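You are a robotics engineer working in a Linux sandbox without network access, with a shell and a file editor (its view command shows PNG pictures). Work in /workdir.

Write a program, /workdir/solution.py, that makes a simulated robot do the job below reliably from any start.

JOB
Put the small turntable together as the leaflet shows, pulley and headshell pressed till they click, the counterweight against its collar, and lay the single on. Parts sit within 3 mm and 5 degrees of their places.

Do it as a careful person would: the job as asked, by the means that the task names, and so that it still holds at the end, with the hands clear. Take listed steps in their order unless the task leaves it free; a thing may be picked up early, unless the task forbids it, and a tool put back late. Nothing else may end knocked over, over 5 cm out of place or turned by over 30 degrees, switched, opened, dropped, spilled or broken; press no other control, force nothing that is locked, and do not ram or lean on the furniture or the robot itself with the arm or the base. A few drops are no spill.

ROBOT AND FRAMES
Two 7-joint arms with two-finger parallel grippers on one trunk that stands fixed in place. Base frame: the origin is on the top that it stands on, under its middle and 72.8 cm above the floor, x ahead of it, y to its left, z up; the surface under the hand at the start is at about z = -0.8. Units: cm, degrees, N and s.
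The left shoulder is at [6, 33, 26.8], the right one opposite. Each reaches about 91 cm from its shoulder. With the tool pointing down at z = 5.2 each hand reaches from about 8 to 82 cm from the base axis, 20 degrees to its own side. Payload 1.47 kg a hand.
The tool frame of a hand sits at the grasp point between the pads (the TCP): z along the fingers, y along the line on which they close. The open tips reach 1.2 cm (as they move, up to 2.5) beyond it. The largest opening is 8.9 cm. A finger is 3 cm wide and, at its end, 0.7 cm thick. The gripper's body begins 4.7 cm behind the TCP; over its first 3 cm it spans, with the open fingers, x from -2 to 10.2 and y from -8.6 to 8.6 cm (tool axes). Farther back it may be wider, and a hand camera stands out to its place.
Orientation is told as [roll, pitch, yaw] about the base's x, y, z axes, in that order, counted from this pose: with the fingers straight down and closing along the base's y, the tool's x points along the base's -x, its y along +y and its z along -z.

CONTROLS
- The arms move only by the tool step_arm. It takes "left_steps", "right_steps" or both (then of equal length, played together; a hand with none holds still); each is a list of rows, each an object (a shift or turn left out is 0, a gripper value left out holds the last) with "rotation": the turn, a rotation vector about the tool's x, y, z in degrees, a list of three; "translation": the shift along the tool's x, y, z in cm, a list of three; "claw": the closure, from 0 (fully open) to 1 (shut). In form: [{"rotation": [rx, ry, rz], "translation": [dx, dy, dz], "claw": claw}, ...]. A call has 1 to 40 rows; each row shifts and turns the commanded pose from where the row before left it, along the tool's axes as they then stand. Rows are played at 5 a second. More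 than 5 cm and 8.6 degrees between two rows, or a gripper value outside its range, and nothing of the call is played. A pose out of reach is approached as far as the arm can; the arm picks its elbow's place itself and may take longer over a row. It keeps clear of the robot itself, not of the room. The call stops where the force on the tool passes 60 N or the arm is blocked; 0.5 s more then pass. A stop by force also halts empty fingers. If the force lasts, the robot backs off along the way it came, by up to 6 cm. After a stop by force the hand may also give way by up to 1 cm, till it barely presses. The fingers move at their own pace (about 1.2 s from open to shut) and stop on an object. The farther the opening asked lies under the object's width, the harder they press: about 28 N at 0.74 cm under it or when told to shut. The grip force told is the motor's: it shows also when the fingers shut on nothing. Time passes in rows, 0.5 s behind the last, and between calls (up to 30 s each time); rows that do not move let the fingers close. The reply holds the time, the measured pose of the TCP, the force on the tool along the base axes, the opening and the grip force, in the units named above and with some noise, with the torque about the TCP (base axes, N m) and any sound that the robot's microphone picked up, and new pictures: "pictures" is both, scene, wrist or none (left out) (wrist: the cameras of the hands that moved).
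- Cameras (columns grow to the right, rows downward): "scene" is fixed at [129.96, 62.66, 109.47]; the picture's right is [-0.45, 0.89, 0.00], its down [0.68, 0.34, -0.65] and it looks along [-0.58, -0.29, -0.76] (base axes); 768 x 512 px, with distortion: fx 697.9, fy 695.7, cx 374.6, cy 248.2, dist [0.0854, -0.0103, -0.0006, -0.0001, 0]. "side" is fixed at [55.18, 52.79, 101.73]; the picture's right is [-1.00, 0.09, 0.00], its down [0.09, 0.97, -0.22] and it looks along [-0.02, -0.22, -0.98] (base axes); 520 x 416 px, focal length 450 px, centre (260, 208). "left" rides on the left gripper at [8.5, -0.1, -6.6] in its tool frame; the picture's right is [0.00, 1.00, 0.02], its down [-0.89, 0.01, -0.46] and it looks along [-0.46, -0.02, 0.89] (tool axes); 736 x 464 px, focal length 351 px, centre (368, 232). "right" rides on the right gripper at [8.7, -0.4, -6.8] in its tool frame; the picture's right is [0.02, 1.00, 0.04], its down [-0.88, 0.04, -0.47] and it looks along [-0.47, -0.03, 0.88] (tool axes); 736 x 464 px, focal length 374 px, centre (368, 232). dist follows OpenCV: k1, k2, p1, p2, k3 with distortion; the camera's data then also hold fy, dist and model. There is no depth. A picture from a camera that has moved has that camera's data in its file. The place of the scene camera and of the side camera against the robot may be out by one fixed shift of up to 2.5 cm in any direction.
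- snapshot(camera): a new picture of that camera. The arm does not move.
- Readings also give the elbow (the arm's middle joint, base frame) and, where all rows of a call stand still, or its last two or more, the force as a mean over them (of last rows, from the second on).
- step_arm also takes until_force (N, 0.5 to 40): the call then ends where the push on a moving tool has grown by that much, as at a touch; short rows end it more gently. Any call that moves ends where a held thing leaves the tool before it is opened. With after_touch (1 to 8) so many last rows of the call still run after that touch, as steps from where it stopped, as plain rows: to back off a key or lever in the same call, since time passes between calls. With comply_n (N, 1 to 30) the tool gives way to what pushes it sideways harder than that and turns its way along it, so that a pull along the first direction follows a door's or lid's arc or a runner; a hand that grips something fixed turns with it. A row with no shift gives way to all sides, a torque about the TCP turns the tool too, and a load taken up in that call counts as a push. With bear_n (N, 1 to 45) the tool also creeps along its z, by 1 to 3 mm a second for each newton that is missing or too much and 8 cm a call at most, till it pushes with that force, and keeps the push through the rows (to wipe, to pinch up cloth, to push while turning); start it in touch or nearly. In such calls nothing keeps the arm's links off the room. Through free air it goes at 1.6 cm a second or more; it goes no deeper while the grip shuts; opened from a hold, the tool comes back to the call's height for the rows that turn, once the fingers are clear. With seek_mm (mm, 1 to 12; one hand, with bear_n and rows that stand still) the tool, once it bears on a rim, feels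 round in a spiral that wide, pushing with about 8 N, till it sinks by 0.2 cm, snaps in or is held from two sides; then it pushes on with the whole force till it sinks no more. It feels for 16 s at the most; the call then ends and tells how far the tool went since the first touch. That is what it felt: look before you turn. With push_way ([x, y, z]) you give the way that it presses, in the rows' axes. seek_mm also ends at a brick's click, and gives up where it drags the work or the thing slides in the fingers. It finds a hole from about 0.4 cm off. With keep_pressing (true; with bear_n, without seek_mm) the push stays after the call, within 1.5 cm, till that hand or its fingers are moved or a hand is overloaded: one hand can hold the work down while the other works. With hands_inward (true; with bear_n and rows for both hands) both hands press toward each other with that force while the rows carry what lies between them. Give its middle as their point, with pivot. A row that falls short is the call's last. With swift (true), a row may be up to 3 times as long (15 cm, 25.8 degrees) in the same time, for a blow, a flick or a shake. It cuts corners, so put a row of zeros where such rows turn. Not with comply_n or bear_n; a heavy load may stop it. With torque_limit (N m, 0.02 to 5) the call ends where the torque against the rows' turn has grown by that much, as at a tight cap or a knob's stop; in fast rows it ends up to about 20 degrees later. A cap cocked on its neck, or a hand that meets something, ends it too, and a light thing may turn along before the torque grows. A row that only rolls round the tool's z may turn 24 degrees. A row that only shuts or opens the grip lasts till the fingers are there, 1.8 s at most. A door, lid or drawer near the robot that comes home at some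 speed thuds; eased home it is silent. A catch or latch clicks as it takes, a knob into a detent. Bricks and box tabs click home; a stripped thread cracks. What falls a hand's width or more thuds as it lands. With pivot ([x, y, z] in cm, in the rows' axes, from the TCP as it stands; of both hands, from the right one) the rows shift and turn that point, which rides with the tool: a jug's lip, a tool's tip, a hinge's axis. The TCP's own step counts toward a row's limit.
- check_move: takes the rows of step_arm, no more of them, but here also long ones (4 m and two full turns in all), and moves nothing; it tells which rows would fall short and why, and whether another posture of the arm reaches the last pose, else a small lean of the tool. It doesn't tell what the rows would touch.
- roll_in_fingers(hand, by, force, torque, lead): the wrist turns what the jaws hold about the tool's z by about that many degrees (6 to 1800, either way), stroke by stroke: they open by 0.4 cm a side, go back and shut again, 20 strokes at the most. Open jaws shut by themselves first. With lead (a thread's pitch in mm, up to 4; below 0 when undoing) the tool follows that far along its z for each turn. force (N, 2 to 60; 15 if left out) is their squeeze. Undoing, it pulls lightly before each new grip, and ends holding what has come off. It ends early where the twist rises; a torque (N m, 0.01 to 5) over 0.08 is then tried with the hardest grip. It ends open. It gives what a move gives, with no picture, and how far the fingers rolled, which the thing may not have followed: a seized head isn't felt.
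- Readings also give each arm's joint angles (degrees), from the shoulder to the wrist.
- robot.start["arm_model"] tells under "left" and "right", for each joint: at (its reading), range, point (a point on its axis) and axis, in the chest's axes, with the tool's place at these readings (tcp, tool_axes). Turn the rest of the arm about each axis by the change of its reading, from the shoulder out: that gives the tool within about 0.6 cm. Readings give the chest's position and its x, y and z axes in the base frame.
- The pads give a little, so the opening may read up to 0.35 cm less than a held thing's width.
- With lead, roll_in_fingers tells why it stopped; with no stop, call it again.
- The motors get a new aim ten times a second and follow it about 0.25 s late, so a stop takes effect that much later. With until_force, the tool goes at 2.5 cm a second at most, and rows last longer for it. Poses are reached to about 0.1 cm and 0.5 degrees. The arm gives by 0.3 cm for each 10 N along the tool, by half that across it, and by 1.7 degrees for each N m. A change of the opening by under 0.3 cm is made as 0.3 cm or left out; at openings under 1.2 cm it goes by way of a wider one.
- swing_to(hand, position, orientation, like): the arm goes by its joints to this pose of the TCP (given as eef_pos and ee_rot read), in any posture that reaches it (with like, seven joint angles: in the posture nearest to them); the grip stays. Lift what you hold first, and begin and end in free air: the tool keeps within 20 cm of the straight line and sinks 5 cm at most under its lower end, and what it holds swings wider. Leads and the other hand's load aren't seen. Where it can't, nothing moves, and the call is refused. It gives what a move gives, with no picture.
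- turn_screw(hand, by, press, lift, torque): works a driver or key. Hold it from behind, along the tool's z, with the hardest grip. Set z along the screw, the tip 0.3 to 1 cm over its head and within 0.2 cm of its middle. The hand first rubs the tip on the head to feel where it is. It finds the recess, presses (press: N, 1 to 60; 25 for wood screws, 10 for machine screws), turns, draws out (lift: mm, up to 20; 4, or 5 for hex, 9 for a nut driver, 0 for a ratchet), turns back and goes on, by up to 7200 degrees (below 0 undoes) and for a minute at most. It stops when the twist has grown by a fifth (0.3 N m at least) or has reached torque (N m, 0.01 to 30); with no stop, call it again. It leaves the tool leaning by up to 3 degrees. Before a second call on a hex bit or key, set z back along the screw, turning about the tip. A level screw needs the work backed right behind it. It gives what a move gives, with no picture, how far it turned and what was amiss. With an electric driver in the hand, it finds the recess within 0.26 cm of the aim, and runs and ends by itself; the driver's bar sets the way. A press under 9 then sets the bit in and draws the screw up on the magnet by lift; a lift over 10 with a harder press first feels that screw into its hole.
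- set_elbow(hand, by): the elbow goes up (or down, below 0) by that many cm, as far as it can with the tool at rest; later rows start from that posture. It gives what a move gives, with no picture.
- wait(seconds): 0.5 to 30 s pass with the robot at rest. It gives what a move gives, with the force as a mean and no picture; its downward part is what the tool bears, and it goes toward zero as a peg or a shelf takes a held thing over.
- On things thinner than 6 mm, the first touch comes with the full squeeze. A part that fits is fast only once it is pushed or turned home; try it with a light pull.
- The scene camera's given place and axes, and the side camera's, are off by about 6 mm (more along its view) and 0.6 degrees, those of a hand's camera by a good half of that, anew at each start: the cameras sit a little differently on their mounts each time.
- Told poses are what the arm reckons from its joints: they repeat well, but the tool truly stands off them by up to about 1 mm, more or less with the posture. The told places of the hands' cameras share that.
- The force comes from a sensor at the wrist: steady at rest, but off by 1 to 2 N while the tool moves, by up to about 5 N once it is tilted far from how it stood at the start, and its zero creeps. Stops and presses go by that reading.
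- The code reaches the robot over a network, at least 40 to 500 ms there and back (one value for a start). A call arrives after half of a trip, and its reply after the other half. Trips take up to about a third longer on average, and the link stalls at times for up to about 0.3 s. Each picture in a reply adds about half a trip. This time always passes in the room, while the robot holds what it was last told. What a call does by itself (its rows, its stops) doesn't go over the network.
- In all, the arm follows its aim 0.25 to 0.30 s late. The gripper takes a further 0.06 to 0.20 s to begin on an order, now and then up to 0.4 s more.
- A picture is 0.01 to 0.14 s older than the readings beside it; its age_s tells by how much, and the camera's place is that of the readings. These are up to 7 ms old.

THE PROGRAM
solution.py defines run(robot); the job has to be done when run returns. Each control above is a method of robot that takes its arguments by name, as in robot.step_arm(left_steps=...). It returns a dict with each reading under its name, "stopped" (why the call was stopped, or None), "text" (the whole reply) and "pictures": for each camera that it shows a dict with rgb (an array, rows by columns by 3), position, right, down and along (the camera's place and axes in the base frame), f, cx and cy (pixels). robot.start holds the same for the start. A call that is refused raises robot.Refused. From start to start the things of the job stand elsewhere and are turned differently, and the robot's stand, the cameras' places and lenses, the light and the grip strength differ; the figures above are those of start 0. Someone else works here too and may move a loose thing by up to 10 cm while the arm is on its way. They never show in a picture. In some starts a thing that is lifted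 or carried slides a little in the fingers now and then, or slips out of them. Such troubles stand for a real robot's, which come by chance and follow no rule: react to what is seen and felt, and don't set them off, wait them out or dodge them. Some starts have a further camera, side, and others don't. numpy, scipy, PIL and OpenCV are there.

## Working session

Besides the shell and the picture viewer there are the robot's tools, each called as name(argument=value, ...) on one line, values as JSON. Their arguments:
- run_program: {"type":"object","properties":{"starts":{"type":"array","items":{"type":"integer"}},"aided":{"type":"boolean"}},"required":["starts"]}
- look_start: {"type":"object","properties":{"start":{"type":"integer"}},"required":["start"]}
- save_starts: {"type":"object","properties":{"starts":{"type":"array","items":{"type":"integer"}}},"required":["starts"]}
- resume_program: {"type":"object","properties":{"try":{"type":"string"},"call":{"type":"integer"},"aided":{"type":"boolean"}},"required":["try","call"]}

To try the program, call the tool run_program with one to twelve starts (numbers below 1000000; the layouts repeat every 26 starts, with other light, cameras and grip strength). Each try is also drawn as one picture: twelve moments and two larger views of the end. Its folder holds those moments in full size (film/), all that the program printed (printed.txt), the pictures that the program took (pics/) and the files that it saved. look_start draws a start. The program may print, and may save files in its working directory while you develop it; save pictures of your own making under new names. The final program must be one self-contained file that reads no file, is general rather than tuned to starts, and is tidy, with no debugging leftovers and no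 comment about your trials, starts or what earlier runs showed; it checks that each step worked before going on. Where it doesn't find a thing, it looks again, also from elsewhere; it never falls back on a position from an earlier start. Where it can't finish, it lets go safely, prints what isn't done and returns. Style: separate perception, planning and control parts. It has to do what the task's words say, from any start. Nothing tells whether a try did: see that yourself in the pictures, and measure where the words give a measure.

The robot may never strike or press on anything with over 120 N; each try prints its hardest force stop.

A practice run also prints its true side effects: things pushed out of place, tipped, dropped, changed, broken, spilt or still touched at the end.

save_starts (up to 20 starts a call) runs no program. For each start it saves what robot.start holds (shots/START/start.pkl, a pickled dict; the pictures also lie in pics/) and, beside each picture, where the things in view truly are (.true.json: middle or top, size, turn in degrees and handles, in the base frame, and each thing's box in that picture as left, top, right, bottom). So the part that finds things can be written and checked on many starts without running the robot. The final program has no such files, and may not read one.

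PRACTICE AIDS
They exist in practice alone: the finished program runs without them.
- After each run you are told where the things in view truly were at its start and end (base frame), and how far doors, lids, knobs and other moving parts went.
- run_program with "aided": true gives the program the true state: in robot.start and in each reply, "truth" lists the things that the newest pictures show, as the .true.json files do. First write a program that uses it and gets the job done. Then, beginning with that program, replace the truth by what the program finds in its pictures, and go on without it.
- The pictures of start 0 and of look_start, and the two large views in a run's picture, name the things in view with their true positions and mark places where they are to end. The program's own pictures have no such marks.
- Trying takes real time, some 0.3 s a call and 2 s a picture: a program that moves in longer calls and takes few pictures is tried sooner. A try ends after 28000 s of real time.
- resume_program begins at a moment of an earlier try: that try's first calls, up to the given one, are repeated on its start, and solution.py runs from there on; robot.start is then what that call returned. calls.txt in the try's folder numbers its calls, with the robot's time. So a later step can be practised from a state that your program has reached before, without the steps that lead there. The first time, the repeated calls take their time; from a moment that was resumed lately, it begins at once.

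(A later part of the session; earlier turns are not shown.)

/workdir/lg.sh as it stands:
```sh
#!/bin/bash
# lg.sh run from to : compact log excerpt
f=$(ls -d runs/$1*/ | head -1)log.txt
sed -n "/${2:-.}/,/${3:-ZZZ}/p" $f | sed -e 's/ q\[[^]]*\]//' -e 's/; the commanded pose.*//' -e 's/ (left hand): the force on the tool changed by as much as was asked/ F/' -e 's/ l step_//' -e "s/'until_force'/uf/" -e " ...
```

```bash
cd /workdir && W=140 ./lg.sh 055_start103 "offer" "attempt 1" | grep -v "^best_fit\|^-- measure\|^wide_fit"; for d in runs/04[237]* runs/054*; do echo "$d $(sed -n '/push_home single/,/let_go single/p' $d/log.txt | grep ' 3  p\| 7  p\| 40 {' | head -3 | sed 's/.* p\[[^,]*,[^,]*,\([^]]*\)\].* F\(\[[^]]*\]\).*\] *\(stopped in row [0-9]*\)\?.*/\1 \2 \3/' | paste -sd' ')  $(sed -n '/push_home single/,/let_go single/p' $d/log.txt | grep '~ single' | head -2 | sed 's/.*, \([0-9.]*\)\] [-0-9.]* /\1 t/' | paste -sd' ')"; done
```

```text
-- offer single @5
  ~ single [78.8, 23.3, 11.2] -> [22.5, 41.6, 16.3] 168.0 39
  #7 560.1 29  p[28.07,36.13,21.48] r[54.6,-18.0,57.2] F[-2.8,0.8,-0.5] w0.15 
  #8 561.4 l swing 0  p[27.98,36.01,21.49] r[54.7,-18.0,57.4] F[-2.7,1.0,-0.1] w0.15 
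  ~ single [22.4, 41.4, 16.3] -> [52.4, 21.4, 13.8] 36.0 5
  #9 566.2 21  p[43.13,20.0,14.49] r[85.7,1.6,-81.8] F[-3.2,1.5,-2.6] w0.15 
  #10 567.4 l swing 0  p[43.15,20.02,14.49] r[85.7,1.6,-81.7] F[-3.2,1.5,-2.7] w0.15 
measure_load: single [52.28 21.26 13.82] tilt 4.6 yaw 8.4 ERR [-0.12 -0.24  0.02] (tilt 5 yaw 36.0) | held [-0.11  0.03  9.24] [-0.01  1.   
  ~ single [52.4, 21.5, 13.8] -> [52.4, 21.6, 11.1] 36.0 5
  #12 569.3 3  p[43.12,20.2,11.8] r[85.6,1.1,-81.7] F[-3.2,1.9,-2.8] w0.15 
  #13 570.6 l swing 0  p[43.12,20.24,11.8] r[85.5,1.1,-81.7] F[-3.1,1.6,-2.6] w0.15 
measure_load: single [52.21 21.45 11.12] tilt 4.5 yaw 8.4 ERR [-0.09 -0.15  0.02] (tilt 5 yaw 36.0) | held [-0.13  0.05  9.2 ] [-0.01  1.   
  ~ single [52.3, 21.6, 11.1] -> [52.4, 21.7, 10.5] 36.0 5
  #15 572.2 2  p[43.16,20.28,11.26] r[85.1,0.6,-81.7] F[-3.2,1.6,-2.8] w0.15 
-- push_home single @15
  #16 573.5 3  p[43.17,20.28,11.27] r[85.1,0.6,-81.7] F[-3.2,1.6,-2.6] w0.15 
  ~ single [52.4, 21.7, 10.5] -> [52.8, 21.8, 10.1] 36.0 3
  #17 575.6 7  p[43.51,20.32,10.59] r[85.8,0.6,-81.5] F[-3.7,2.0,1.2] w0.15 
  ~ adaptor [52.2, 21.4, 9.4] -> [52.0, 21.2, 9.4] 87.0 4
  ~ single [52.8, 21.8, 10.1] -> [52.5, 21.5, 10.1] 36.0 3
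  #18 579.2 40 {uf: 4} p[43.24,20.07,10.59] r[85.8,0.9,-81.6] F[-3.7,2.3,0.0] w0.15 stopped in row 15 F
  #19 580.1 1  p[43.24,20.08,10.57] r[85.9,0.9,-81.6] F[-3.8,2.1,0.5] w0.15 
  #20 580.9 1  p[43.24,20.08,10.57] r[85.9,0.9,-81.6] F[-3.6,2.1,0.5] w0.15 
to_go: 0.78 
  #21 583.0 12 {uf: 4} p[43.22,20.14,10.34] r[86.6,0.8,-81.4] F[-3.3,1.7,0.8] w0.2 stopped in row 8 F
  ~ single [52.4, 21.6, 10.2] -> [52.3, 21.5, 10.8] 36.0 6
  #23 585.5 6  p[43.11,20.19,11.68] r[84.0,0.4,-82.0] F[-3.3,1.6,-2.7] w0.15 
measure_load: single [52.18 21.31 10.77] tilt 5.7 yaw 8.0 ERR [-0.12 -0.19 -0.03] (tilt 6 yaw 36.0) | held [-0.16  0.05  9.18] [-0.01  1.   
  ~ single [52.3, 21.5, 10.8] -> [52.4, 21.7, 10.2] 36.0 6
  #25 587.1 2  p[43.15,20.3,11.16] r[83.9,0.9,-82.0] F[-3.2,1.6,-2.7] w0.15 
  ~ single [52.4, 21.7, 10.2] -> [52.8, 21.6, 10.1] 36.0 3
  #26 589.1 7  p[43.58,20.24,10.59] r[84.9,0.9,-81.9] F[-3.9,1.7,3.2] w0.2 
  ~ adaptor [52.2, 21.5, 9.4] -> [51.9, 21.4, 9.4] 86.0 3
  ~ single [52.8, 21.6, 10.1] -> [52.0, 21.4, 10.0] 35.0 3
  #27 597.8 40 {uf: 4} p[42.76,20.08,10.54] r[84.7,0.8,-82.2] F[-4.2,0.4,2.1] w0.2 
  #28 598.9 2  p[42.76,20.09,10.6] r[84.4,0.7,-82.5] F[-4.6,2.1,2.7] w0.2 
  #29 599.7 1  p[42.74,20.08,10.61] r[84.3,0.7,-82.5] F[-3.8,2.4,2.3] w0.2 
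to_go: 0.82 
  #30 602.8 12 {uf: 4} p[42.71,20.11,9.76] r[84.9,0.7,-82.4] F[-4.4,2.4,5.4] w0.4 
  ~ adaptor [51.9, 21.4, 9.4] -> [52.2, 21.4, 9.4] 85.0 1
  ~ single [52.0, 21.4, 10.2] -> [52.4, 21.6, 10.7] 36.0 6
  #32 605.5 8  p[43.19,20.26,11.61] r[83.8,0.7,-82.1] F[-3.1,1.4,-2.9] w0.15 
measure_load: single [52.25 21.44 10.67] tilt 5.9 yaw 8.0 ERR [-0.15 -0.16 -0.03] (tilt 6 yaw 36.0) | held [-0.09  0.05  9.18] [-0.01  1.   
  ~ single [52.4, 21.6, 10.7] -> [52.4, 21.5, 10.2] 36.0 6
  #34 607.2 2  p[43.18,20.12,11.17] r[83.9,0.7,-82.1] F[-3.0,1.5,-2.5] w0.15 
  #35 608.0 1  p[43.12,20.23,11.22] r[84.7,1.3,-82.1] F[-2.9,1.6,-2.9] w0.15 
  #36 608.9 1  p[43.12,20.23,11.3] r[85.2,0.9,-81.6] F[-3.2,1.5,-2.7] w0.15 
  #37 609.7 1  p[43.23,20.26,11.27] r[85.2,0.9,-81.6] F[-3.4,1.6,-2.6] w0.15 
  #38 610.6 1  p[43.13,20.24,11.27] r[85.2,0.9,-81.6] F[-3.2,1.4,-2.6] w0.15 
  ~ single [52.4, 21.7, 10.5] -> [52.8, 21.5, 10.2] 36.0 3
  #39 612.6 7  p[43.57,20.03,10.57] r[85.8,1.0,-81.5] F[-3.0,2.2,0.8] w0.15 
  ~ single [52.8, 21.5, 10.2] -> [52.1, 21.3, 10.1] 36.0 3
  #40 621.1 40 {uf: 4} p[42.82,19.76,10.51] r[85.8,1.2,-81.3] F[-3.4,2.2,-0.3] w0.15 stopped in row 39 F
  #41 622.0 1  p[42.77,19.78,10.53] r[85.7,1.2,-81.6] F[-3.8,2.6,0.6] w0.15 
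  #42 622.9 1  p[42.79,19.77,10.53] r[85.7,1.2,-81.6] F[-3.8,2.1,0.6] w0.15 
to_go: 0.75 
  #43 624.8 11 {uf: 4} p[42.81,19.78,10.37] r[86.3,1.3,-81.4] F[-4.5,2.3,1.5] w0.2 stopped in row 7 F
  ~ single [52.1, 21.3, 10.1] -> [52.5, 21.5, 10.8] 36.0 6
  #45 627.2 6  p[43.22,20.16,11.65] r[84.4,0.5,-82.2] F[-3.0,1.5,-2.6] w0.15 
measure_load: single [52.32 21.37 10.79] tilt 5.4 yaw 7.8 ERR [-0.18 -0.13 -0.01] (tilt 6 yaw 36.0) | held [-0.04  0.04  9.22] [-0.01  1.   
  ~ single [52.5, 21.5, 10.8] -> [52.3, 21.5, 10.3] 36.0 6
  #47 628.9 2  p[43.09,20.15,11.16] r[84.4,0.6,-82.3] F[-3.1,1.7,-2.6] w0.15 
  #48 629.7 1  p[43.09,20.11,11.26] r[84.8,0.6,-81.7] F[-3.3,1.7,-2.6] w0.15 
  #49 630.5 1  p[43.18,20.15,11.34] r[85.2,0.7,-81.7] F[-3.2,1.7,-2.8] w0.15 
  #50 631.4 1  p[43.16,20.26,11.31] r[85.2,0.7,-81.7] F[-3.2,1.9,-2.8] w0.15 
  #51 632.2 1  p[43.08,20.09,11.25] r[85.2,0.7,-81.7] F[-3.1,1.7,-2.6] w0.15 
  ~ single [52.3, 21.5, 10.5] -> [52.7, 21.9, 10.2] 36.0 3
  #52 634.3 7  p[43.45,20.51,10.57] r[85.9,0.9,-81.8] F[-3.2,1.7,0.8] w0.15 
  ~ adaptor [52.3, 21.3, 9.4] -> [51.9, 21.4, 9.4] 85.0 4
  ~ single [52.7, 21.9, 10.2] -> [52.0, 21.5, 10.2] 35.0 2
  #53 643.0 40 {uf: 4} p[42.68,20.18,10.52] r[85.9,0.8,-82.2] F[-1.8,0.0,0.8] w0.2 
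  #54 644.1 2  p[42.7,20.16,10.48] r[86.4,0.7,-82.4] F[-2.4,0.7,0.2] w0.2 
  #55 644.9 1  p[42.71,20.15,10.53] r[86.3,0.7,-82.3] F[-2.8,0.7,-0.2] w0.15 
to_go: 0.74 
  #56 647.0 11 {uf: 4} p[42.78,20.08,10.25] r[87.0,0.5,-82.3] F[-2.8,1.6,1.2] w0.2 stopped in row 8 F
  ~ single [52.1, 21.4, 10.1] -> [52.3, 21.6, 10.8] 36.0 6
  #58 649.3 6  p[43.05,20.16,11.72] r[84.1,1.3,-81.5] F[-3.0,1.5,-2.6] w0.15 
measure_load: single [52.16 21.46 10.82] tilt 5.8 yaw 8.6 ERR [-0.14 -0.14  0.02] (tilt 6 yaw 36.0) | held [-0.08  0.05  9.24] [-0.01  1.   
  ~ single [52.3, 21.6, 10.8] -> [52.2, 21.7, 10.3] 36.0 6
  #60 650.7 1  p[43.02,20.26,11.24] r[84.1,1.4,-81.5] F[-3.1,1.5,-2.4] w0.15 
  ~ single [52.2, 21.7, 10.3] -> [52.4, 21.6, 10.5] 36.0 5
  #61 651.5 1  p[43.18,20.22,11.29] r[84.9,1.0,-81.9] F[-3.0,1.6,-2.6] w0.15 
  #62 652.4 1  p[43.15,20.19,11.29] r[85.0,1.0,-82.0] F[-3.0,1.6,-2.5] w0.15 
  #63 653.2 1  p[42.97,20.22,11.26] r[85.4,1.1,-81.5] F[-3.1,1.6,-2.8] w0.15 
  #64 654.1 1  p[43.13,20.23,11.31] r[85.4,0.7,-81.4] F[-2.8,1.8,-2.7] w0.15 
  ~ single [52.4, 21.7, 10.6] -> [52.4, 21.7, 11.3] 36.0 5
  #65 655.5 4  p[43.14,20.18,11.96] r[85.4,0.6,-81.5] F[-3.2,1.6,-2.5] w0.15 
!! single: it did not go on
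==== -- attempt 1 single @65 rss 122
runs/042_start105 11.59 [-0.3,0.5,0.1]  10.83 [-0.8,0.6,1.5]  10.78 [-2.4,-0.7,0.3] stopped in row 36  10.0 t5 10.0 t5
runs/042_start130 11.31 [2.6,1.5,-1.3]  10.52 [2.6,1.6,-0.8]  10.51 [2.6,1.2,-1.1]   9.9 t4 9.8 t4
runs/042_start131 11.56 [-0.5,0.0,-0.3]  10.71 [-0.4,-0.1,0.9]  10.81 [1.1,-2.8,-0.3] stopped in row 40  10.0 t4 10.1 t4
runs/042_start132 11.72 [-0.5,0.7,-0.2]  10.92 [-0.9,1.0,1.8]  10.98 [0.2,-1.7,0.0] stopped in row 40  10.2 t4 10.1 t5
runs/042_start133 11.52 [-0.3,-0.7,0.6]  10.66 [-0.2,-0.5,3.3]  10.66 [-1.8,-2.4,0.6]   10.0 t4 9.9 t5
runs/042_start134 11.73 [1.8,-1.2,-0.9]  10.94 [2.3,-1.3,1.4]  10.98 [2.9,-4.1,-0.9] stopped in row 40  10.2 t4 10.2 t5
runs/042_start135 11.8 [1.4,-0.5,-0.6]  10.98 [1.0,-0.4,1.0]  10.91 [1.8,-1.8,-0.7] stopped in row 40  10.2 t4 10.1 t5
runs/042_start136 11.75 [-4.5,-1.8,-0.2]  10.91 [-4.2,-1.9,0.7]  10.98 [-4.9,-2.6,-0.2]   10.1 t5 10.1 t5
runs/042_start137 11.32 [-1.7,0.5,-0.4]  10.46 [-2.0,0.1,1.1]  10.34 [-3.3,-2.2,-0.3] stopped in row 35  9.8 t4 9.6 t4
runs/042_start138 11.65 [0.4,-0.2,-1.2]  10.9 [-0.2,0.2,0.7]  10.94 [-1.0,-2.1,-0.6]   10.2 t5 10.2 t5
runs/042_start139 11.69 [-1.1,-1.1,-0.8]  10.88 [-1.3,-1.0,-0.4]  10.91 [-1.8,-2.6,-0.6]   10.2 t4 10.2 t4
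runs/042_start140 11.27 [-0.9,-0.1,-1.0]  10.45 [-1.1,-0.3,-0.5]  10.45 [-0.5,-1.7,-0.2]   9.8 t5 9.8 t5
runs/043_start130 11.38 [2.8,1.6,-1.6]  10.56 [2.3,1.7,0.4]  10.67 [3.7,0.7,-1.2] stopped in row 40  9.9 t4 9.8 t5
runs/043_start141 11.82 [0.0,0.1,-1.0]  11.0 [0.3,0.0,-0.3]  10.93 [-0.6,-0.8,-0.6]   10.3 t5 10.2 t4
runs/043_start142 11.13 [0.2,0.2,-0.1]  10.41 [0.0,0.2,0.3]  10.41 [0.1,-0.6,0.0]   9.7 t4 9.7 t5
runs/043_start156   
runs/047_start157   
runs/047_start158 11.79 [-0.5,-0.3,-0.8]  10.93 [-0.3,-0.3,-0.2]  10.94 [-1.4,-1.9,-0.6]   10.2 t4 10.2 t4
runs/047_start159 11.62 [0.3,0.1,0.0]  10.76 [0.2,0.1,0.1]  10.83 [-0.2,-0.9,0.2]   10.0 t5 10.2 t4
runs/047_start160 11.77 [0.9,0.5,-1.1]  10.95 [1.1,1.0,1.4]  11.01 [2.5,-1.1,-0.9] stopped in row 39  10.3 t4 10.2 t5
runs/047_start161 11.64 [0.2,-0.3,-1.1]  10.85 [-0.1,-0.4,0.2]  10.87 [-1.1,-2.6,-1.0]   10.3 t4 10.3 t4
runs/047_start162 11.57 [-0.2,0.8,-0.1]  10.74 [0.2,0.7,0.6]  10.81 [-0.7,-0.8,-0.1]   10.1 t4 10.1 t4
runs/047_start163   
runs/054_start103 11.26 [-3.3,1.6,-2.7]  10.56 [-3.8,1.9,0.9]  10.57 [-2.8,0.3,0.7] stopped in row 27  10.2 t3 10.2 t2
runs/054_start25 11.58 [-0.5,-0.5,-0.8]  10.76 [-0.9,0.0,1.8]  10.77 [-2.7,-1.7,-0.3] stopped in row 35  10.1 t4 10.0 t5
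runs/054_start51 11.77 [0.7,1.1,-1.1]  10.91 [0.6,1.0,-0.7]  10.88 [0.8,1.1,-1.2]   10.1 t5 10.0 t5
runs/054_start77 11.87 [0.1,0.0,0.3]  11.05 [0.2,0.1,1.8]  11.03 [-1.3,-2.0,0.4]   10.1 t6 10.0 t6
```

```bash
cd /workdir && ls && wc -l src/*.py && cat build.sh && grep -n "def comb" -A60 src/60_arm.py
```

```text
build.sh
dev
ev.sh
lg.sh
mont.py
ph.py
pics
runs
shots
solution.py
src
start0
sum.sh
tbl.py
   100 src/00_head.py
   191 src/10_solids.py
   194 src/12_models.py
   286 src/20_vision.py
    64 src/30_search.py
   257 src/32_parts.py
    93 src/34_layout.py
   207 src/40_kinematics.py
    65 src/42_views.py
   188 src/45_grasps.py
   214 src/47_handling.py
   187 src/60_arm.py
   200 src/70_cell.py
   414 src/80_job.py
  2660 total
#!/bin/bash
cd /workdir; cat src/[0-9]*.py > dev/lib.py; cat src/[0-9]*.py "$@" > solution.py
111:    def comb(self, depth, aside):
112-        """Sets a disc down a little past its pin and draws it back in a zigzag till it catches."""
113-        ahead = unit(self.aim[:3, 2] * (1, 1, 0))
114-        side = np.cross(Z, ahead)
115-        start = shift(0.35 * ahead + aside * side - depth * Z) @ self.aim
116-        self.move(shift(depth * Z) @ start, start, pace=0.3)
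117-        self.follow([shift(0.45 * np.sin(10 * np.pi * share) * side - 0.8 * share * ahead) @ start
118-                     for share in np.linspace(0, 1, 41)[1:]], until_force=4)
119-        self.ease()
120-        pull = (self.force - self.unloaded) * (1, 1, 0)
121-        self.move(shift(np.clip(0.05 * pull, -0.2, 0.2)) @ self.aim)
122-
123-    def seek(self, way):
124-        """Bears lightly along a way and feels round till the load sinks in."""
125-        self.follow([self.aim] * 5, bear_n=8, seek_mm=3, push_way=(way @ self.aim[:3, :3]).tolist())
126-        self.aim = self.tool
127-
128-    def swing(self, goal):
129-        """Goes to the goal by the joints, into the usual posture."""
130-        joints = need(self.chain.posture(goal), "a pose is out of reach")
131-        angles = Rotation.from_matrix(goal[:3, :3] @ self.POINTING_DOWN).as_euler("xyz", True)
132-        reply = self.robot.swing_to(hand=self.hand, position=goal[:3, 3].tolist(),
133-                                    orientation=angles.tolist(), like=joints.tolist())
134-        self.aim, self.stuck = goal, False
135-        self._read(reply)
136-        need(not self.stopped, "the arm was stopped")
137-
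138-    def raise_elbow(self):
139-        """Goes back into the usual posture on the spot, if it can."""
140-        if self.chain.posture(self.aim) is not None:
141-            with suppress(self.robot.Refused):
142-                self.swing(self.aim)
143-
144-    def open_to(self, opening):
145-        self.held, self.squeezing = None, opening == 0
146-        self._play([{"claw": float(np.clip(1 - opening / MAX_OPENING, 0, 1))}])
147-
148-    def grip(self, part, grasp):
149-        """Shuts the fingers on a part that lies between them as the grasp has it."""
150-        self.open_to(0)
151-        self.tare()
152-        if abs(self.opening - grasp.width) > min(0.4, 0.6 * grasp.width):
153-            self.open_to(grasp.opening)
154-            raise Setback("the fingers missed it")
155-        self.held, self.held_width = part.at(inverse(grasp.tool)), self.opening
156-
157-    def tare(self):
158-        """Stands still and takes the force felt as zero."""
159-        self.follow([self.aim] * 3)
160-        self.unloaded = self.force
161-
162-    def load(self):
163-        """What it holds, in the base frame."""
164-        pads = self.tool @ shift((tip_reach(self.opening) - 0.6) * Z)
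165-        return Body(self.held.name, self.held.solids, self.tool @ self.held.frame, pads)
166-
167-    def correct_load(self, body):
168-        self.held = self.held.at(inverse(self.tool) @ body.frame)
169-
170-    def riders(self):
171-        """Points on the hand and its load, in the tool's frame."""
```

```bash
cd /workdir && grep -n "def lower_disc" -B3 -A90 src/80_job.py; grep -n "comb" src/*.py
```

```text
258-                           self.scene.others())
259-        return (disc.position - (self.goal(0) @ self.arm.held.frame)[:3, 3])[2] > 0.4
260-
261:    def lower_disc(self):
262-        """Lowers a disc over its pin, combing for it where need be. Tells whether it is on."""
263-        for trial, aside in enumerate((0, 0, -0.3, 0.3)):
264-            if trial or self.fitting.snug:
265-                self.arm.comb(0.85, aside)
266-            self.advance()
267-            if not self.disc_hangs():
268-                return True
269-            self.arm.move(self.goal(self.fitting.travel + 0.8), pace=0.4)
270-            self.measure_load(self.watch_assembly(), self.DISC_SLIDING)
271-            self.line_up()
272-        return False
273-
274-    def lower_part(self):
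275-        """Lowers a small part, feeling for its seat where it catches. Tells whether it is on."""
276-        self.advance()
277-        for _ in range(2):
278-            if self.to_go() > 0.45:
279-                self.arm.seek(-Z)
280-                self.advance()
281-        if self.fitting.shortfall(self.scene, self.arm.load())[1] > self.NEAR_ENOUGH:
282-            self.bench.track_assembly([self.arm.look()])
283-        return self.engaged(self.arm.load())
284-
285-    def reckoned_rise(self):
286-        """How much higher than it looks the seat is for a part freshly taken off the board."""
287-        if self.goes_in_grip or self.scene.overhang() > 4.5:
288-            return 0
289-        height = (self.goal(self.fitting.travel) @ self.as_it_lay - self.scene["board"].frame)[2, 3]
290-        rise = self.fitting.height - height
291-        return rise if abs(rise) < 0.45 else 0
292-
293-    def thread_part(self):
294-        """Slides a part onto the loose tone arm, trying again beside where it butts."""
295-        side, rise = np.cross(self.fitting.direction(self.scene), Z), self.reckoned_rise()
296-        for across, up in ((0, 0), (1, 0), (-1, 0), (0, -1), (0, 1),
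297-                           (0, -2), (0, 2), (2, 0), (-2, 0)):
298-            self.line_up(0.11 * (across * side + up * Z) + rise * Z)
299-            self.advance()
300-            if self.engaged(self.arm.load()):
301-                return True
302-        return False
303-
304-    def push_home(self):
305-        """Puts the part into its seat. What goes on sideways is pressed home in the grip."""
306-        arm, fitting, way = self.arm, self.fitting, self.fitting.direction(self.scene)
307-        arm.tare()
308-        slide_on = (self.lower_disc if fitting.is_disc else
309-                    self.lower_part if fitting.goes_down else self.thread_part)
310-        if self.engaged(arm.load()):
311-            self.advance()
312-        elif not slide_on():
313-            arm.move(self.goal(fitting.travel + 1), pace=0.5)
314-            raise Setback("it did not go on")
315-        if not fitting.goes_down and not self.clicked:
316-            arm.press(way, 4, self.to_go() + 0.3)
317-            stiff = not self.clicked if fitting.button else self.to_go() > 0.2
318-            if stiff and self.pusher() is arm:
319-                with suppress(Setback), self.bench.plinth_held(arm, way):
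320-                    arm.press(way, 25, max(self.to_go(), 0) + 0.6)
321-        arm.ease()
322-
323-    def let_go(self):
324-        """Opens, draws back and looks where the part is."""
325-        self.scene.put(self.fitting.seated(self.scene))
326-        self.release()
327-        self.examine([self.watch_assembly() if self.fitting.is_disc else self.arm.look()])
328-
329-    def examine(self, views):
330-        """Fits the part, which should be in its seat, to the views."""
331-        if not self.fitting.goes_down:
332-            self.track_seat(views)
333-        seated = self.fitting.seated(self.scene)
334-        part, support = wide_fit(seated, views, self.SETTLING, self.scene.others())
335-        self.scene.put(part)
336-        need(support > LIKELY, "it is not to be seen in its seat")
337-
338-    def pusher(self):
339-        """The arm on whose side the push begins: it does not cross the one that steadies."""
340-        offset = self.fitting.seated(self.scene).middle - self.scene["plinth"].position
341-        return self.bench.lookout if self.fitting.needs_steadying and offset[1] < 0 else self.arm
342-
343-    def press_on(self):
344-        """Presses on the part with shut fingers till it clicks."""
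345-        arm, bench, fitting = self.pusher(), self.bench, self.fitting
346-        way = fitting.direction(self.scene)
347-        bench.recall(bench.partner(arm))
348-        goal = plan_pressing(arm.chain, bench.obstacles(self.name, arm=arm), arm.aim, self.scene,
349-                             fitting)
350-        before = shift(-2 * way) @ need(goal, "there is no way to press it")
351-        arm.open_to(0)
src/00_head.py:11:from itertools import combinations, product
src/20_vision.py:235:                      for i, j in combinations(range(len(views)), 2)
src/32_parts.py:243:    for (eye, rays), (other_eye, other_rays) in combinations(sightings, 2):
src/60_arm.py:111:    def comb(self, depth, aside):
src/80_job.py:262:        """Lowers a disc over its pin, combing for it where need be. Tells whether it is on."""
src/80_job.py:265:                self.arm.comb(0.85, aside)
```

```bash
cd /workdir && cat src/60_arm.py && cat src/80_job.py
```

```text
# ======================================================================================
# Control: the arms
# ======================================================================================


class Setback(Exception):
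    """A step did not go as planned."""


def need(value, complaint):
    """The value, unless it is missing or false."""
    if value is None or value is False or value is np.False_:
        raise Setback(complaint)
    return value


class Arm:
    """One arm with its gripper and camera. It keeps track of its aim and of what it holds."""

    POINTING_DOWN = np.diag([-1.0, 1.0, -1.0])
    ROWS_PER_CALL, STIFFNESS = 40, 14.0

    def __init__(self, robot, hand):
        self.robot, self.hand = robot, hand
        self.chain, self.mount = Chain(robot.start, hand), Mount()
        self.clicks, self.stuck = 0, False
        self.held, self.held_width, self.squeezing, self.lost = None, 0.0, False, None
        self._read(robot.start)
        self.aim, self.post, self.unloaded = self.tool, self.tool, self.force
        self.camera = inverse(self.tool) @ View(robot.start["pictures"][hand], self.mount).told

    def _read(self, reply):
        angles = Rotation.from_euler("xyz", reply[f"{self.hand}_ee_rot"], degrees=True)
        self.tool = pose(angles.as_matrix() @ self.POINTING_DOWN, reply[f"{self.hand}_eef_pos"])
        self.joints = np.array(reply[f"{self.hand}_joint angles"])
        self.opening = float(np.clip(reply[f"{self.hand}_width"], 0, MAX_OPENING))
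        self.force = np.array(reply.get(f"{self.hand}_mean force")
                              or reply[f"{self.hand}_contact_force"])
        self.stopped = reply["stopped"]
        self.clicks += "heard: snap" in reply["text"]
        if self.stopped:
            self.aim = self.tool
        if self.held and (self.opening < 0.3 * self.held_width
                          or "left the tool" in str(self.stopped)):
            self.held, self.lost = None, self.load()
            raise Setback("it slipped out of the fingers")

    def _play(self, rows, **options):
        self._read(self.robot.step_arm(**{f"{self.hand}_steps": rows}, **options))

    def follow(self, poses, **options):
        """Moves through the poses, one a row. Tells whether nothing stopped it."""
        for first in range(0, len(poses), self.ROWS_PER_CALL):
            rows = []
            for goal in poses[first:first + self.ROWS_PER_CALL]:
                step, self.aim = inverse(self.aim) @ goal, goal
                rows.append({"translation": step[:3, 3].tolist(),
                             "rotation": vector_of(step).tolist()})
            self._play(rows, **options)
            if self.stopped:
                return False
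        return True

    def move(self, *corners, pace=4.0, spin=8.0):
        """Moves along the corners, which it has to reach."""
        need(self.follow(spaced([self.aim, *corners], pace, spin)), "the arm was stopped")
        distance, angle = separation(self.aim, self.tool)
        self.stuck = distance > 2 or angle > 8
        if self.stuck:
            self.aim = self.tool
            raise Setback("the arm fell short")

    def rise_to(self, height):
        """Goes straight up to about a height, unless it is higher."""
        if self.aim[2, 3] < height:
            self.follow(spaced([self.aim, shift((height - self.aim[2, 3]) * Z) @ self.aim], 3, 8))
            self.aim = self.tool
        need(self.tool[2, 3] > height - 5, "the hand cannot rise")

    def feel(self, *corners, force, pace):
        """Moves slowly along the corners till it touches something. Tells whether it did."""
        return not self.follow(spaced([self.aim, *corners], pace, 5 * pace), until_force=force)

    def settle(self, goal, way, tolerance=0.04):
        """Goes to the goal and corrects till the tool lies on the line through it along way."""
        self.move(goal, pace=1.5)
        for _ in range(4):
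            miss = np.cross(self.tool[:3, 3] - goal[:3, 3], way)
            if np.linalg.norm(miss) < tolerance:
                break
            self.aim = between(self.aim, self.tool, 0.7)
            self.move(goal)

    def press(self, way, force, reach):
        """Pushes along a way, giving way sideways, till a click, the force or the reach's end."""
        unloaded, start, clicks = self.unloaded, self.tool[:3, 3], self.clicks
        for _ in range(30):
            load = self.force - unloaded
            push = -load @ way
            if self.clicks > clicks or push > force or (self.tool[:3, 3] - start) @ way > reach:
                break
            step = np.clip(force - push, 1.2, 4) / self.STIFFNESS * way + 0.03 * (load + push * way)
            if not self.follow([shift(step) @ self.aim]):
                break

    def ease(self):
        """Stops pushing."""
        if np.linalg.norm(self.force - self.unloaded) > 1.5:
            self.move(self.tool, pace=0.5)

    def comb(self, depth, aside):
        """Sets a disc down a little past its pin and draws it back in a zigzag till it catches."""
        ahead = unit(self.aim[:3, 2] * (1, 1, 0))
        side = np.cross(Z, ahead)
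        start = shift(0.35 * ahead + aside * side - depth * Z) @ self.aim
        self.move(shift(depth * Z) @ start, start, pace=0.3)
        self.follow([shift(0.45 * np.sin(10 * np.pi * share) * side - 0.8 * share * ahead) @ start
                     for share in np.linspace(0, 1, 41)[1:]], until_force=4)
        self.ease()
        pull = (self.force - self.unloaded) * (1, 1, 0)
        self.move(shift(np.clip(0.05 * pull, -0.2, 0.2)) @ self.aim)

    def seek(self, way):
        """Bears lightly along a way and feels round till the load sinks in."""
        self.follow([self.aim] * 5, bear_n=8, seek_mm=3, push_way=(way @ self.aim[:3, :3]).tolist())
        self.aim = self.tool

    def swing(self, goal):
        """Goes to the goal by the joints, into the usual posture."""
        joints = need(self.chain.posture(goal), "a pose is out of reach")
        angles = Rotation.from_matrix(goal[:3, :3] @ self.POINTING_DOWN).as_euler("xyz", True)
        reply = self.robot.swing_to(hand=self.hand, position=goal[:3, 3].tolist(),
                                    orientation=angles.tolist(), like=joints.tolist())
        self.aim, self.stuck = goal, False
        self._read(reply)
        need(not self.stopped, "the arm was stopped")

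    def raise_elbow(self):
        """Goes back into the usual posture on the spot, if it can."""
        if self.chain.posture(self.aim) is not None:
            with suppress(self.robot.Refused):
                self.swing(self.aim)

    def open_to(self, opening):
        self.held, self.squeezing = None, opening == 0
        self._play([{"claw": float(np.clip(1 - opening / MAX_OPENING, 0, 1))}])

    def grip(self, part, grasp):
        """Shuts the fingers on a part that lies between them as the grasp has it."""
        self.open_to(0)
        self.tare()
        if abs(self.opening - grasp.width) > min(0.4, 0.6 * grasp.width):
            self.open_to(grasp.opening)
            raise Setback("the fingers missed it")
        self.held, self.held_width = part.at(inverse(grasp.tool)), self.opening

    def tare(self):
        """Stands still and takes the force felt as zero."""
        self.follow([self.aim] * 3)
        self.unloaded = self.force

    def load(self):
        """What it holds, in the base frame."""
        pads = self.tool @ shift((tip_reach(self.opening) - 0.6) * Z)
        return Body(self.held.name, self.held.solids, self.tool @ self.held.frame, pads)

    def correct_load(self, body):
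        self.held = self.held.at(inverse(self.tool) @ body.frame)

    def riders(self):
        """Points on the hand and its load, in the tool's frame."""
        load = [carry(self.held.frame, skin(self.held.solids))] if self.held else []
        return np.concatenate([hand_skin(self.opening), *load])

    def body(self):
        return Body("hand", hand_solids(round(self.opening, 1)), self.tool)

    def limbs(self):
        return self.chain.body(self.joints)

    def look(self, *covers):
        """A view from its camera; covers are moving things that hide a part of the scene."""
        picture = self.robot.snapshot(camera=self.hand)["pictures"][self.hand]
        fingers = Body("fingers", self.body().solids[:6], self.tool)
        return View(picture, self.mount, [fingers, *covers, *([self.load()] if self.held else [])])


# ======================================================================================
# Control: the job
# ======================================================================================


class Step:
    """Takes one part, fits it and checks that it sits."""

    NEAR_ENOUGH = 0.25
    # How far a part may have shifted and turned in the fingers.
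    STEADY = (0.1, 0.05, 0.05, 0.05, 0.1, 0.1)
    PINCH_SLIDING = (0.5, 0.05, 0.3, 1, 6, 3)
    DISC_SLIDING = (1, 0, 1, 4, 0, 2)
    # How far it may lie off its seat once it is let go.
    SETTLING = (0.25, 0.25, 0.25, 1, 1, 2)

    def __init__(self, bench, fitting):
        self.bench, self.arm, self.scene = bench, bench.arm, bench.scene
        self.fitting, self.name = fitting, fitting.name
        self.spin, self.earlier_clicks = pose(), np.inf
        self.taken_at, self.as_it_lay, self.goes_in_grip = None, None, 0
        self.puzzling_views = []

    @property
    def clicked(self):
        return self.bench.clicks > self.earlier_clicks

    def attempt(self, number):
        """One go at the step, from whatever state the last one left."""
        if number or self.name not in self.scene:
            self.take_stock(number)
        if not self.sits() and not self.wants_pressing():
            if not self.arm.held:
                self.take()
            if not self.engaged(self.arm.load()):
                self.offer()
            self.push_home()
            self.let_go()
        if self.wants_pressing():
            self.press_on()
        need(self.sits(), "it does not sit")
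        if self.scene[self.name].is_round or self.clicked:
            self.scene.put(self.fitting.seated(self.scene))
        self.scene.assembled.append(self.name)

    def take_stock(self, number):
        self.bench.back_off()
        self.bench.relocate_assembly()
        self.goes_in_grip += 1
        if self.arm.held and self.goes_in_grip > 1:
            self.put_back()
        if not self.arm.held:
            views, self.puzzling_views = self.puzzling_views, []
            self.bench.search(self.name, number, views)

    def give_up(self, number):
        if self.arm.held and number == 0:
            self.put_back()
        elif self.arm.held:
            self.bench.set_down()
        self.bench.back_off()

    def still_sits(self, views):
        """Whether a later look at the fitted part finds nothing amiss."""
        part, support = wide_fit(self.scene[self.name], views, self.SETTLING, self.scene.others())
        self.scene.put(part)
        return support > 0.3 and self.sits()

    def sits(self):
        """Whether the part is known to be in its seat, and has clicked if it should."""
        if self.name not in self.scene:
            return False
        part, seated = self.scene[self.name], self.fitting.seated(self.scene)
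        if self.fitting.button:
            return self.clicked and self.engaged(part)
        to_go, aside = self.fitting.shortfall(self.scene, part)
        if not self.engaged(part) or max(to_go, aside) > self.NEAR_ENOUGH:
            return False
        askew = min(separation(twin.frame, seated.frame)[1] for twin in twins(self.fitting, part))
        if part.is_round:
            askew = min(angle_between(twin.up, seated.up) for twin in twins(self.fitting, part))
        return askew < 3 + 6 / part.extent ** 2

    def wants_pressing(self):
        """Whether the part is on its pin and has only to be pressed home."""
        return (self.fitting.button and not self.clicked
                and self.name in self.scene and self.engaged(self.scene[self.name]))

    def engaged(self, part):
        """Whether the part is in line with its seat and already some way onto its pin."""
        to_go, aside = self.fitting.shortfall(self.scene, part)
        swing = angle_between(part.frame[:3, 0], self.fitting.seated(self.scene).frame[:3, 0])
        return (aside < 0.5 and -0.5 < to_go < self.fitting.travel - 0.3
                and (part.is_round or swing * part.extent < 22))

    def track_part(self, views):
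        expected = self.scene[self.name]
        part = confirmed(expected, views, self.scene.others(), (1, 1, 0.2, 3, 3, 10))
        if not part or edge_support(part, views[-1:], self.scene.others()) < 0.3:
            self.puzzling_views = views[-1:]
            raise Setback("it is not where it was")
        self.scene.put(part)
        need(part.up @ expected.up > 0, "it lies the other way round")
        return part

    def look_closely(self, tool, part):
        arm = self.arm
        self.bench.travel(plan_close_look(arm.chain, arm.camera, self.bench.obstacles(),
                                          arm.riders(), tool, part))
        return arm.look()

    def take(self):
        """Picks the part up so that it can be fitted, turning it over first where need be."""
        for _ in range(3):
            situation = self.arm.chain, self.bench.obstacles(self.name), self.scene, self.fitting
            plan = plan_picking(*situation)
            if plan:
                return self.pick(*plan)
            need(seat_in_reach(*situation), "its seat is out of reach")
            if self.fitting.is_disc:
                self.slew(need(plan_slewing(*situation), "there is no way to grasp it"))
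            else:
                self.turn_over(*need(plan_turning(*situation), "there is no way to grasp it"))
            self.bench.search(self.name, 0)
        raise Setback("it will not lie right")

    def turn_over(self, grasp, goal):
        self.pick(self.scene[self.name], grasp)
        self.bench.travel(shift(2 * Z) @ goal)
        self.scene.last_seen[self.name] = self.arm.load().middle
        self.bench.set_down()
        self.arm.move(self.arm.aim @ shift(-4 * Z), pace=1)

    def slew(self, path):
        arm = self.arm
        arm.open_to(0)
        self.bench.travel(shift(3 * Z) @ path[0])
        arm.tare()
        arm.feel(shift(-Z) @ path[0], force=3, pace=0.2)
        sunk = shift((arm.aim[2, 3] - path[0][2, 3] - 0.15) * Z)
        arm.feel(*(sunk @ tool for tool in path), force=8, pace=0.3)
        arm.move(shift(3.5 * Z) @ arm.aim, pace=0.5)

    def pick(self, part, grasp):
        arm, bench = self.arm, self.bench
        self.scene.put(part)
        arm.open_to(max(grasp.opening, 4))
        views = [self.look_closely(grasp.path(part)[1], part)]
        part = self.track_part(views)
        arm.open_to(grasp.opening)
        bench.travel(grasp.path(part)[0])
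        part = self.track_part([*views, arm.look()])
        hover, *path = grasp.path(part)
        arm.settle(hover, hover[:3, 2], 0.06)
        if arm.feel(*path, force=7, pace=0.4):
            need(separation(arm.tool, path[-1])[0] < 0.25, "the fingers met something")
            arm.move(shift(0.15 * Z) @ arm.aim)
        arm.grip(part, grasp)
        self.scene.forget(self.name)
        self.taken_at, self.goes_in_grip = arm.aim, 0
        grounding = shift((self.scene["board"].position[2] - lowest(part)) * Z)
        self.as_it_lay = inverse(arm.tool) @ grounding @ part.frame
        from_seat = inverse(self.fitting.seated(self.scene).frame) @ part.frame
        self.spin = turn(Z, heading(from_seat[:3, 0]))
        if not self.engaged(part):
            arm.move(grasp.lifted(arm.aim), pace=1, spin=4)

    def put_back(self):
        """Lets go of the part: on its pin if it is on, else where it was taken from."""
        arm = self.arm
        if not self.engaged(arm.load()):
            self.bench.travel(shift(3 * Z) @ self.taken_at)
            arm.feel(self.taken_at, force=4, pace=0.2)
        self.scene.put(model(self.name, arm.load().frame))
        self.release()

    def release(self):
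        arm = self.arm
        arm.open_to(arm.opening + self.fitting.slack)
        arm.move(arm.aim @ shift(-4 * Z), pace=1)

    def goal(self, gap):
        return self.fitting.tool_at(self.scene, self.spin, self.arm.held.frame, gap)

    def plan_spin(self):
        arm = self.arm
        spin, _ = plan_placing(arm.chain, self.bench.obstacles(), self.scene, self.fitting,
                               arm.held.frame, arm.opening)
        self.spin = need(spin, "it cannot be fitted as it is held")

    def measure_load(self, view, freedom):
        """Fits the part in the fingers, as having stayed put unless it has plainly slid."""
        load, support = best_fit(self.arm.load(), [view], self.STEADY, self.scene.others())
        slid = wide_fit(self.arm.load(), [view], freedom, self.scene.others())
        if slid[1] > support + 0.08 or self.fitting.is_disc:
            load, support = slid
        need(support > 0.3, "it is not to be made out in the fingers")
        self.arm.correct_load(load)
        view.fingers = [*apart_from(load, view.fingers), load]

    def watch_assembly(self):
        """A view from the lookout, lined up with the assembly as the left hand knows it."""
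        view, assembly = self.bench.watch(), self.scene.assembly()
        need(edge_support(assembly, [view], self.bench.loose(), 3) > 0.3,
             "the plinth is not where it was")
        calibrate_by_edges([view], [assembly], np.zeros(6), NEAR, self.bench.loose())
        return view

    def track_seat(self, views):
        """Fits the assembly, and the part's carrier within its play, to close views."""
        self.bench.track_assembly(views)
        if self.fitting.carrier != "plinth":
            self.track_carrier(views, (0.1, 0.1, 0.1, 1, 1, 2))

    def track_carrier(self, views, play):
        name = self.fitting.carrier
        carrier, support = best_fit(self.scene[name], views, play, self.scene.others())
        need(support > 0.2, f"the {name} is not in its seat")
        self.scene.put(carrier)

    def offer(self):
        """Brings the part before its seat and lines the two up."""
        arm, bench, fitting, scene = self.arm, self.bench, self.fitting, self.scene
        self.earlier_clicks = bench.clicks
        self.plan_spin()
        if fitting.is_disc:
            view = self.watch_assembly()
            if in_sight(view, core(scene[fitting.carrier])).all():
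                self.track_carrier([view], (0.1, 0.1, 0, 0, 0, 0))
            for gap in (fitting.travel + 3.5, fitting.travel + 0.8):
                bench.travel(self.goal(gap))
                self.measure_load(self.watch_assembly(), self.DISC_SLIDING)
        else:
            views = [self.look_closely(self.goal(0), model(self.name, fitting.seated(scene).frame))]
            self.measure_load(views[0], self.PINCH_SLIDING)
            bench.track_assembly(views)
            bench.travel(self.goal(fitting.travel + 1))
            views.append(arm.look())
            self.measure_load(views[1], self.PINCH_SLIDING)
            self.track_seat(views)
        self.line_up()

    def line_up(self, offset=ORIGIN):
        self.arm.settle(shift(offset) @ self.goal(self.fitting.travel + 0.3),
                        self.fitting.direction(self.scene))

    def to_go(self):
        return (self.goal(0)[:3, 3] - self.arm.tool[:3, 3]) @ self.fitting.direction(self.scene)

    def advance(self):
        """Moves the part along its way till it touches or should be home."""
        way = self.fitting.direction(self.scene)
        self.arm.feel(shift((self.to_go() + 0.15) * way) @ self.arm.aim, force=4, pace=0.1)

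    def disc_hangs(self):
        """Whether the lookout sees the disc higher than it should be by now."""
        disc, _ = wide_fit(self.arm.load(), [self.watch_assembly()], self.DISC_SLIDING,
                           self.scene.others())
        return (disc.position - (self.goal(0) @ self.arm.held.frame)[:3, 3])[2] > 0.4

    def lower_disc(self):
        """Lowers a disc over its pin, combing for it where need be. Tells whether it is on."""
        for trial, aside in enumerate((0, 0, -0.3, 0.3)):
            if trial or self.fitting.snug:
                self.arm.comb(0.85, aside)
            self.advance()
            if not self.disc_hangs():
                return True
            self.arm.move(self.goal(self.fitting.travel + 0.8), pace=0.4)
            self.measure_load(self.watch_assembly(), self.DISC_SLIDING)
            self.line_up()
        return False

    def lower_part(self):
        """Lowers a small part, feeling for its seat where it catches. Tells whether it is on."""
        self.advance()
        for _ in range(2):
            if self.to_go() > 0.45:
                self.arm.seek(-Z)
                self.advance()
        if self.fitting.shortfall(self.scene, self.arm.load())[1] > self.NEAR_ENOUGH:
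            self.bench.track_assembly([self.arm.look()])
        return self.engaged(self.arm.load())

    def reckoned_rise(self):
        """How much higher than it looks the seat is for a part freshly taken off the board."""
        if self.goes_in_grip or self.scene.overhang() > 4.5:
            return 0
        height = (self.goal(self.fitting.travel) @ self.as_it_lay - self.scene["board"].frame)[2, 3]
        rise = self.fitting.height - height
        return rise if abs(rise) < 0.45 else 0

    def thread_part(self):
        """Slides a part onto the loose tone arm, trying again beside where it butts."""
        side, rise = np.cross(self.fitting.direction(self.scene), Z), self.reckoned_rise()
        for across, up in ((0, 0), (1, 0), (-1, 0), (0, -1), (0, 1),
                           (0, -2), (0, 2), (2, 0), (-2, 0)):
            self.line_up(0.11 * (across * side + up * Z) + rise * Z)
            self.advance()
            if self.engaged(self.arm.load()):
                return True
        return False

    def push_home(self):
        """Puts the part into its seat. What goes on sideways is pressed home in the grip."""
        arm, fitting, way = self.arm, self.fitting, self.fitting.direction(self.scene)
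        arm.tare()
        slide_on = (self.lower_disc if fitting.is_disc else
                    self.lower_part if fitting.goes_down else self.thread_part)
        if self.engaged(arm.load()):
            self.advance()
        elif not slide_on():
            arm.move(self.goal(fitting.travel + 1), pace=0.5)
            raise Setback("it did not go on")
        if not fitting.goes_down and not self.clicked:
            arm.press(way, 4, self.to_go() + 0.3)
            stiff = not self.clicked if fitting.button else self.to_go() > 0.2
            if stiff and self.pusher() is arm:
                with suppress(Setback), self.bench.plinth_held(arm, way):
                    arm.press(way, 25, max(self.to_go(), 0) + 0.6)
        arm.ease()

    def let_go(self):
        """Opens, draws back and looks where the part is."""
        self.scene.put(self.fitting.seated(self.scene))
        self.release()
        self.examine([self.watch_assembly() if self.fitting.is_disc else self.arm.look()])

    def examine(self, views):
        """Fits the part, which should be in its seat, to the views."""
        if not self.fitting.goes_down:
            self.track_seat(views)
        seated = self.fitting.seated(self.scene)
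        part, support = wide_fit(seated, views, self.SETTLING, self.scene.others())
        self.scene.put(part)
        need(support > LIKELY, "it is not to be seen in its seat")

    def pusher(self):
        """The arm on whose side the push begins: it does not cross the one that steadies."""
        offset = self.fitting.seated(self.scene).middle - self.scene["plinth"].position
        return self.bench.lookout if self.fitting.needs_steadying and offset[1] < 0 else self.arm

    def press_on(self):
        """Presses on the part with shut fingers till it clicks."""
        arm, bench, fitting = self.pusher(), self.bench, self.fitting
        way = fitting.direction(self.scene)
        bench.recall(bench.partner(arm))
        goal = plan_pressing(arm.chain, bench.obstacles(self.name, arm=arm), arm.aim, self.scene,
                             fitting)
        before = shift(-2 * way) @ need(goal, "there is no way to press it")
        arm.open_to(0)
        bench.travel(before, arm)
        arm.tare()
        arm.feel(shift(0.2 * way) @ goal, force=4, pace=0.2)
        try:
            if not self.clicked:
                with bench.plinth_held(arm, way) if fitting.needs_steadying else nullcontext():
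                    arm.press(way, 52 if fitting.goes_down else 30, 0.6)
        finally:
            arm.move(arm.tool, before, pace=0.7)
        bench.recall(bench.lookout)


class Job:
    """Fits the parts in the leaflet's order and goes over the whole at the end."""

    ATTEMPTS, ROUNDS = 9, 2
    IN_VIEW_AT_THE_END = ("tone arm", "counterweight", "headshell", "single")

    def __init__(self, bench):
        self.bench, self.scene = bench, bench.scene
        self.steps = [Step(bench, fitting) for fitting in FITTINGS]

    def persist(self, task, attempt, attempts=ATTEMPTS):
        """Repeats an attempt till it succeeds. Tells whether it did."""
        for number in range(attempts):
            try:
                attempt(number)
                return True
            except (Setback, self.bench.robot.Refused) as setback:
                print(f"{task}: {setback}")
        return False

    def open_steps(self):
        return [step for step in self.steps if step.name not in self.scene.assembled]

    def inspect(self, variation):
        """Looks at the turntable from three sides and reopens steps that came undone."""
        views = self.bench.look_around(carry(self.scene["plinth"].frame, (3, 0, 8)), variation)
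        self.bench.track_assembly(views)
        for step in self.steps:
            if (step.name in self.IN_VIEW_AT_THE_END and step.name in self.scene.assembled
                    and not step.still_sits(views)):
                print(f"{step.name}: it has come out of its seat")
                self.scene.assembled.remove(step.name)

    def assemble(self):
        for _ in range(self.ROUNDS):
            for step in self.open_steps():
                if not self.persist(step.name, step.attempt):
                    self.persist("letting go", step.give_up, 3)
                    break
            left_over = self.open_steps()
            self.persist("the last look", self.inspect, 3)
            if self.open_steps() == left_over:
                return


def run(robot):
    job = Job(Workbench(robot))
    if job.persist("finding the work", job.bench.find_work):
        job.assemble()
    missing = [step.name for step in job.open_steps()]
    print(f"Not fitted: {', '.join(missing)}." if missing else "The turntable is put together.")
```

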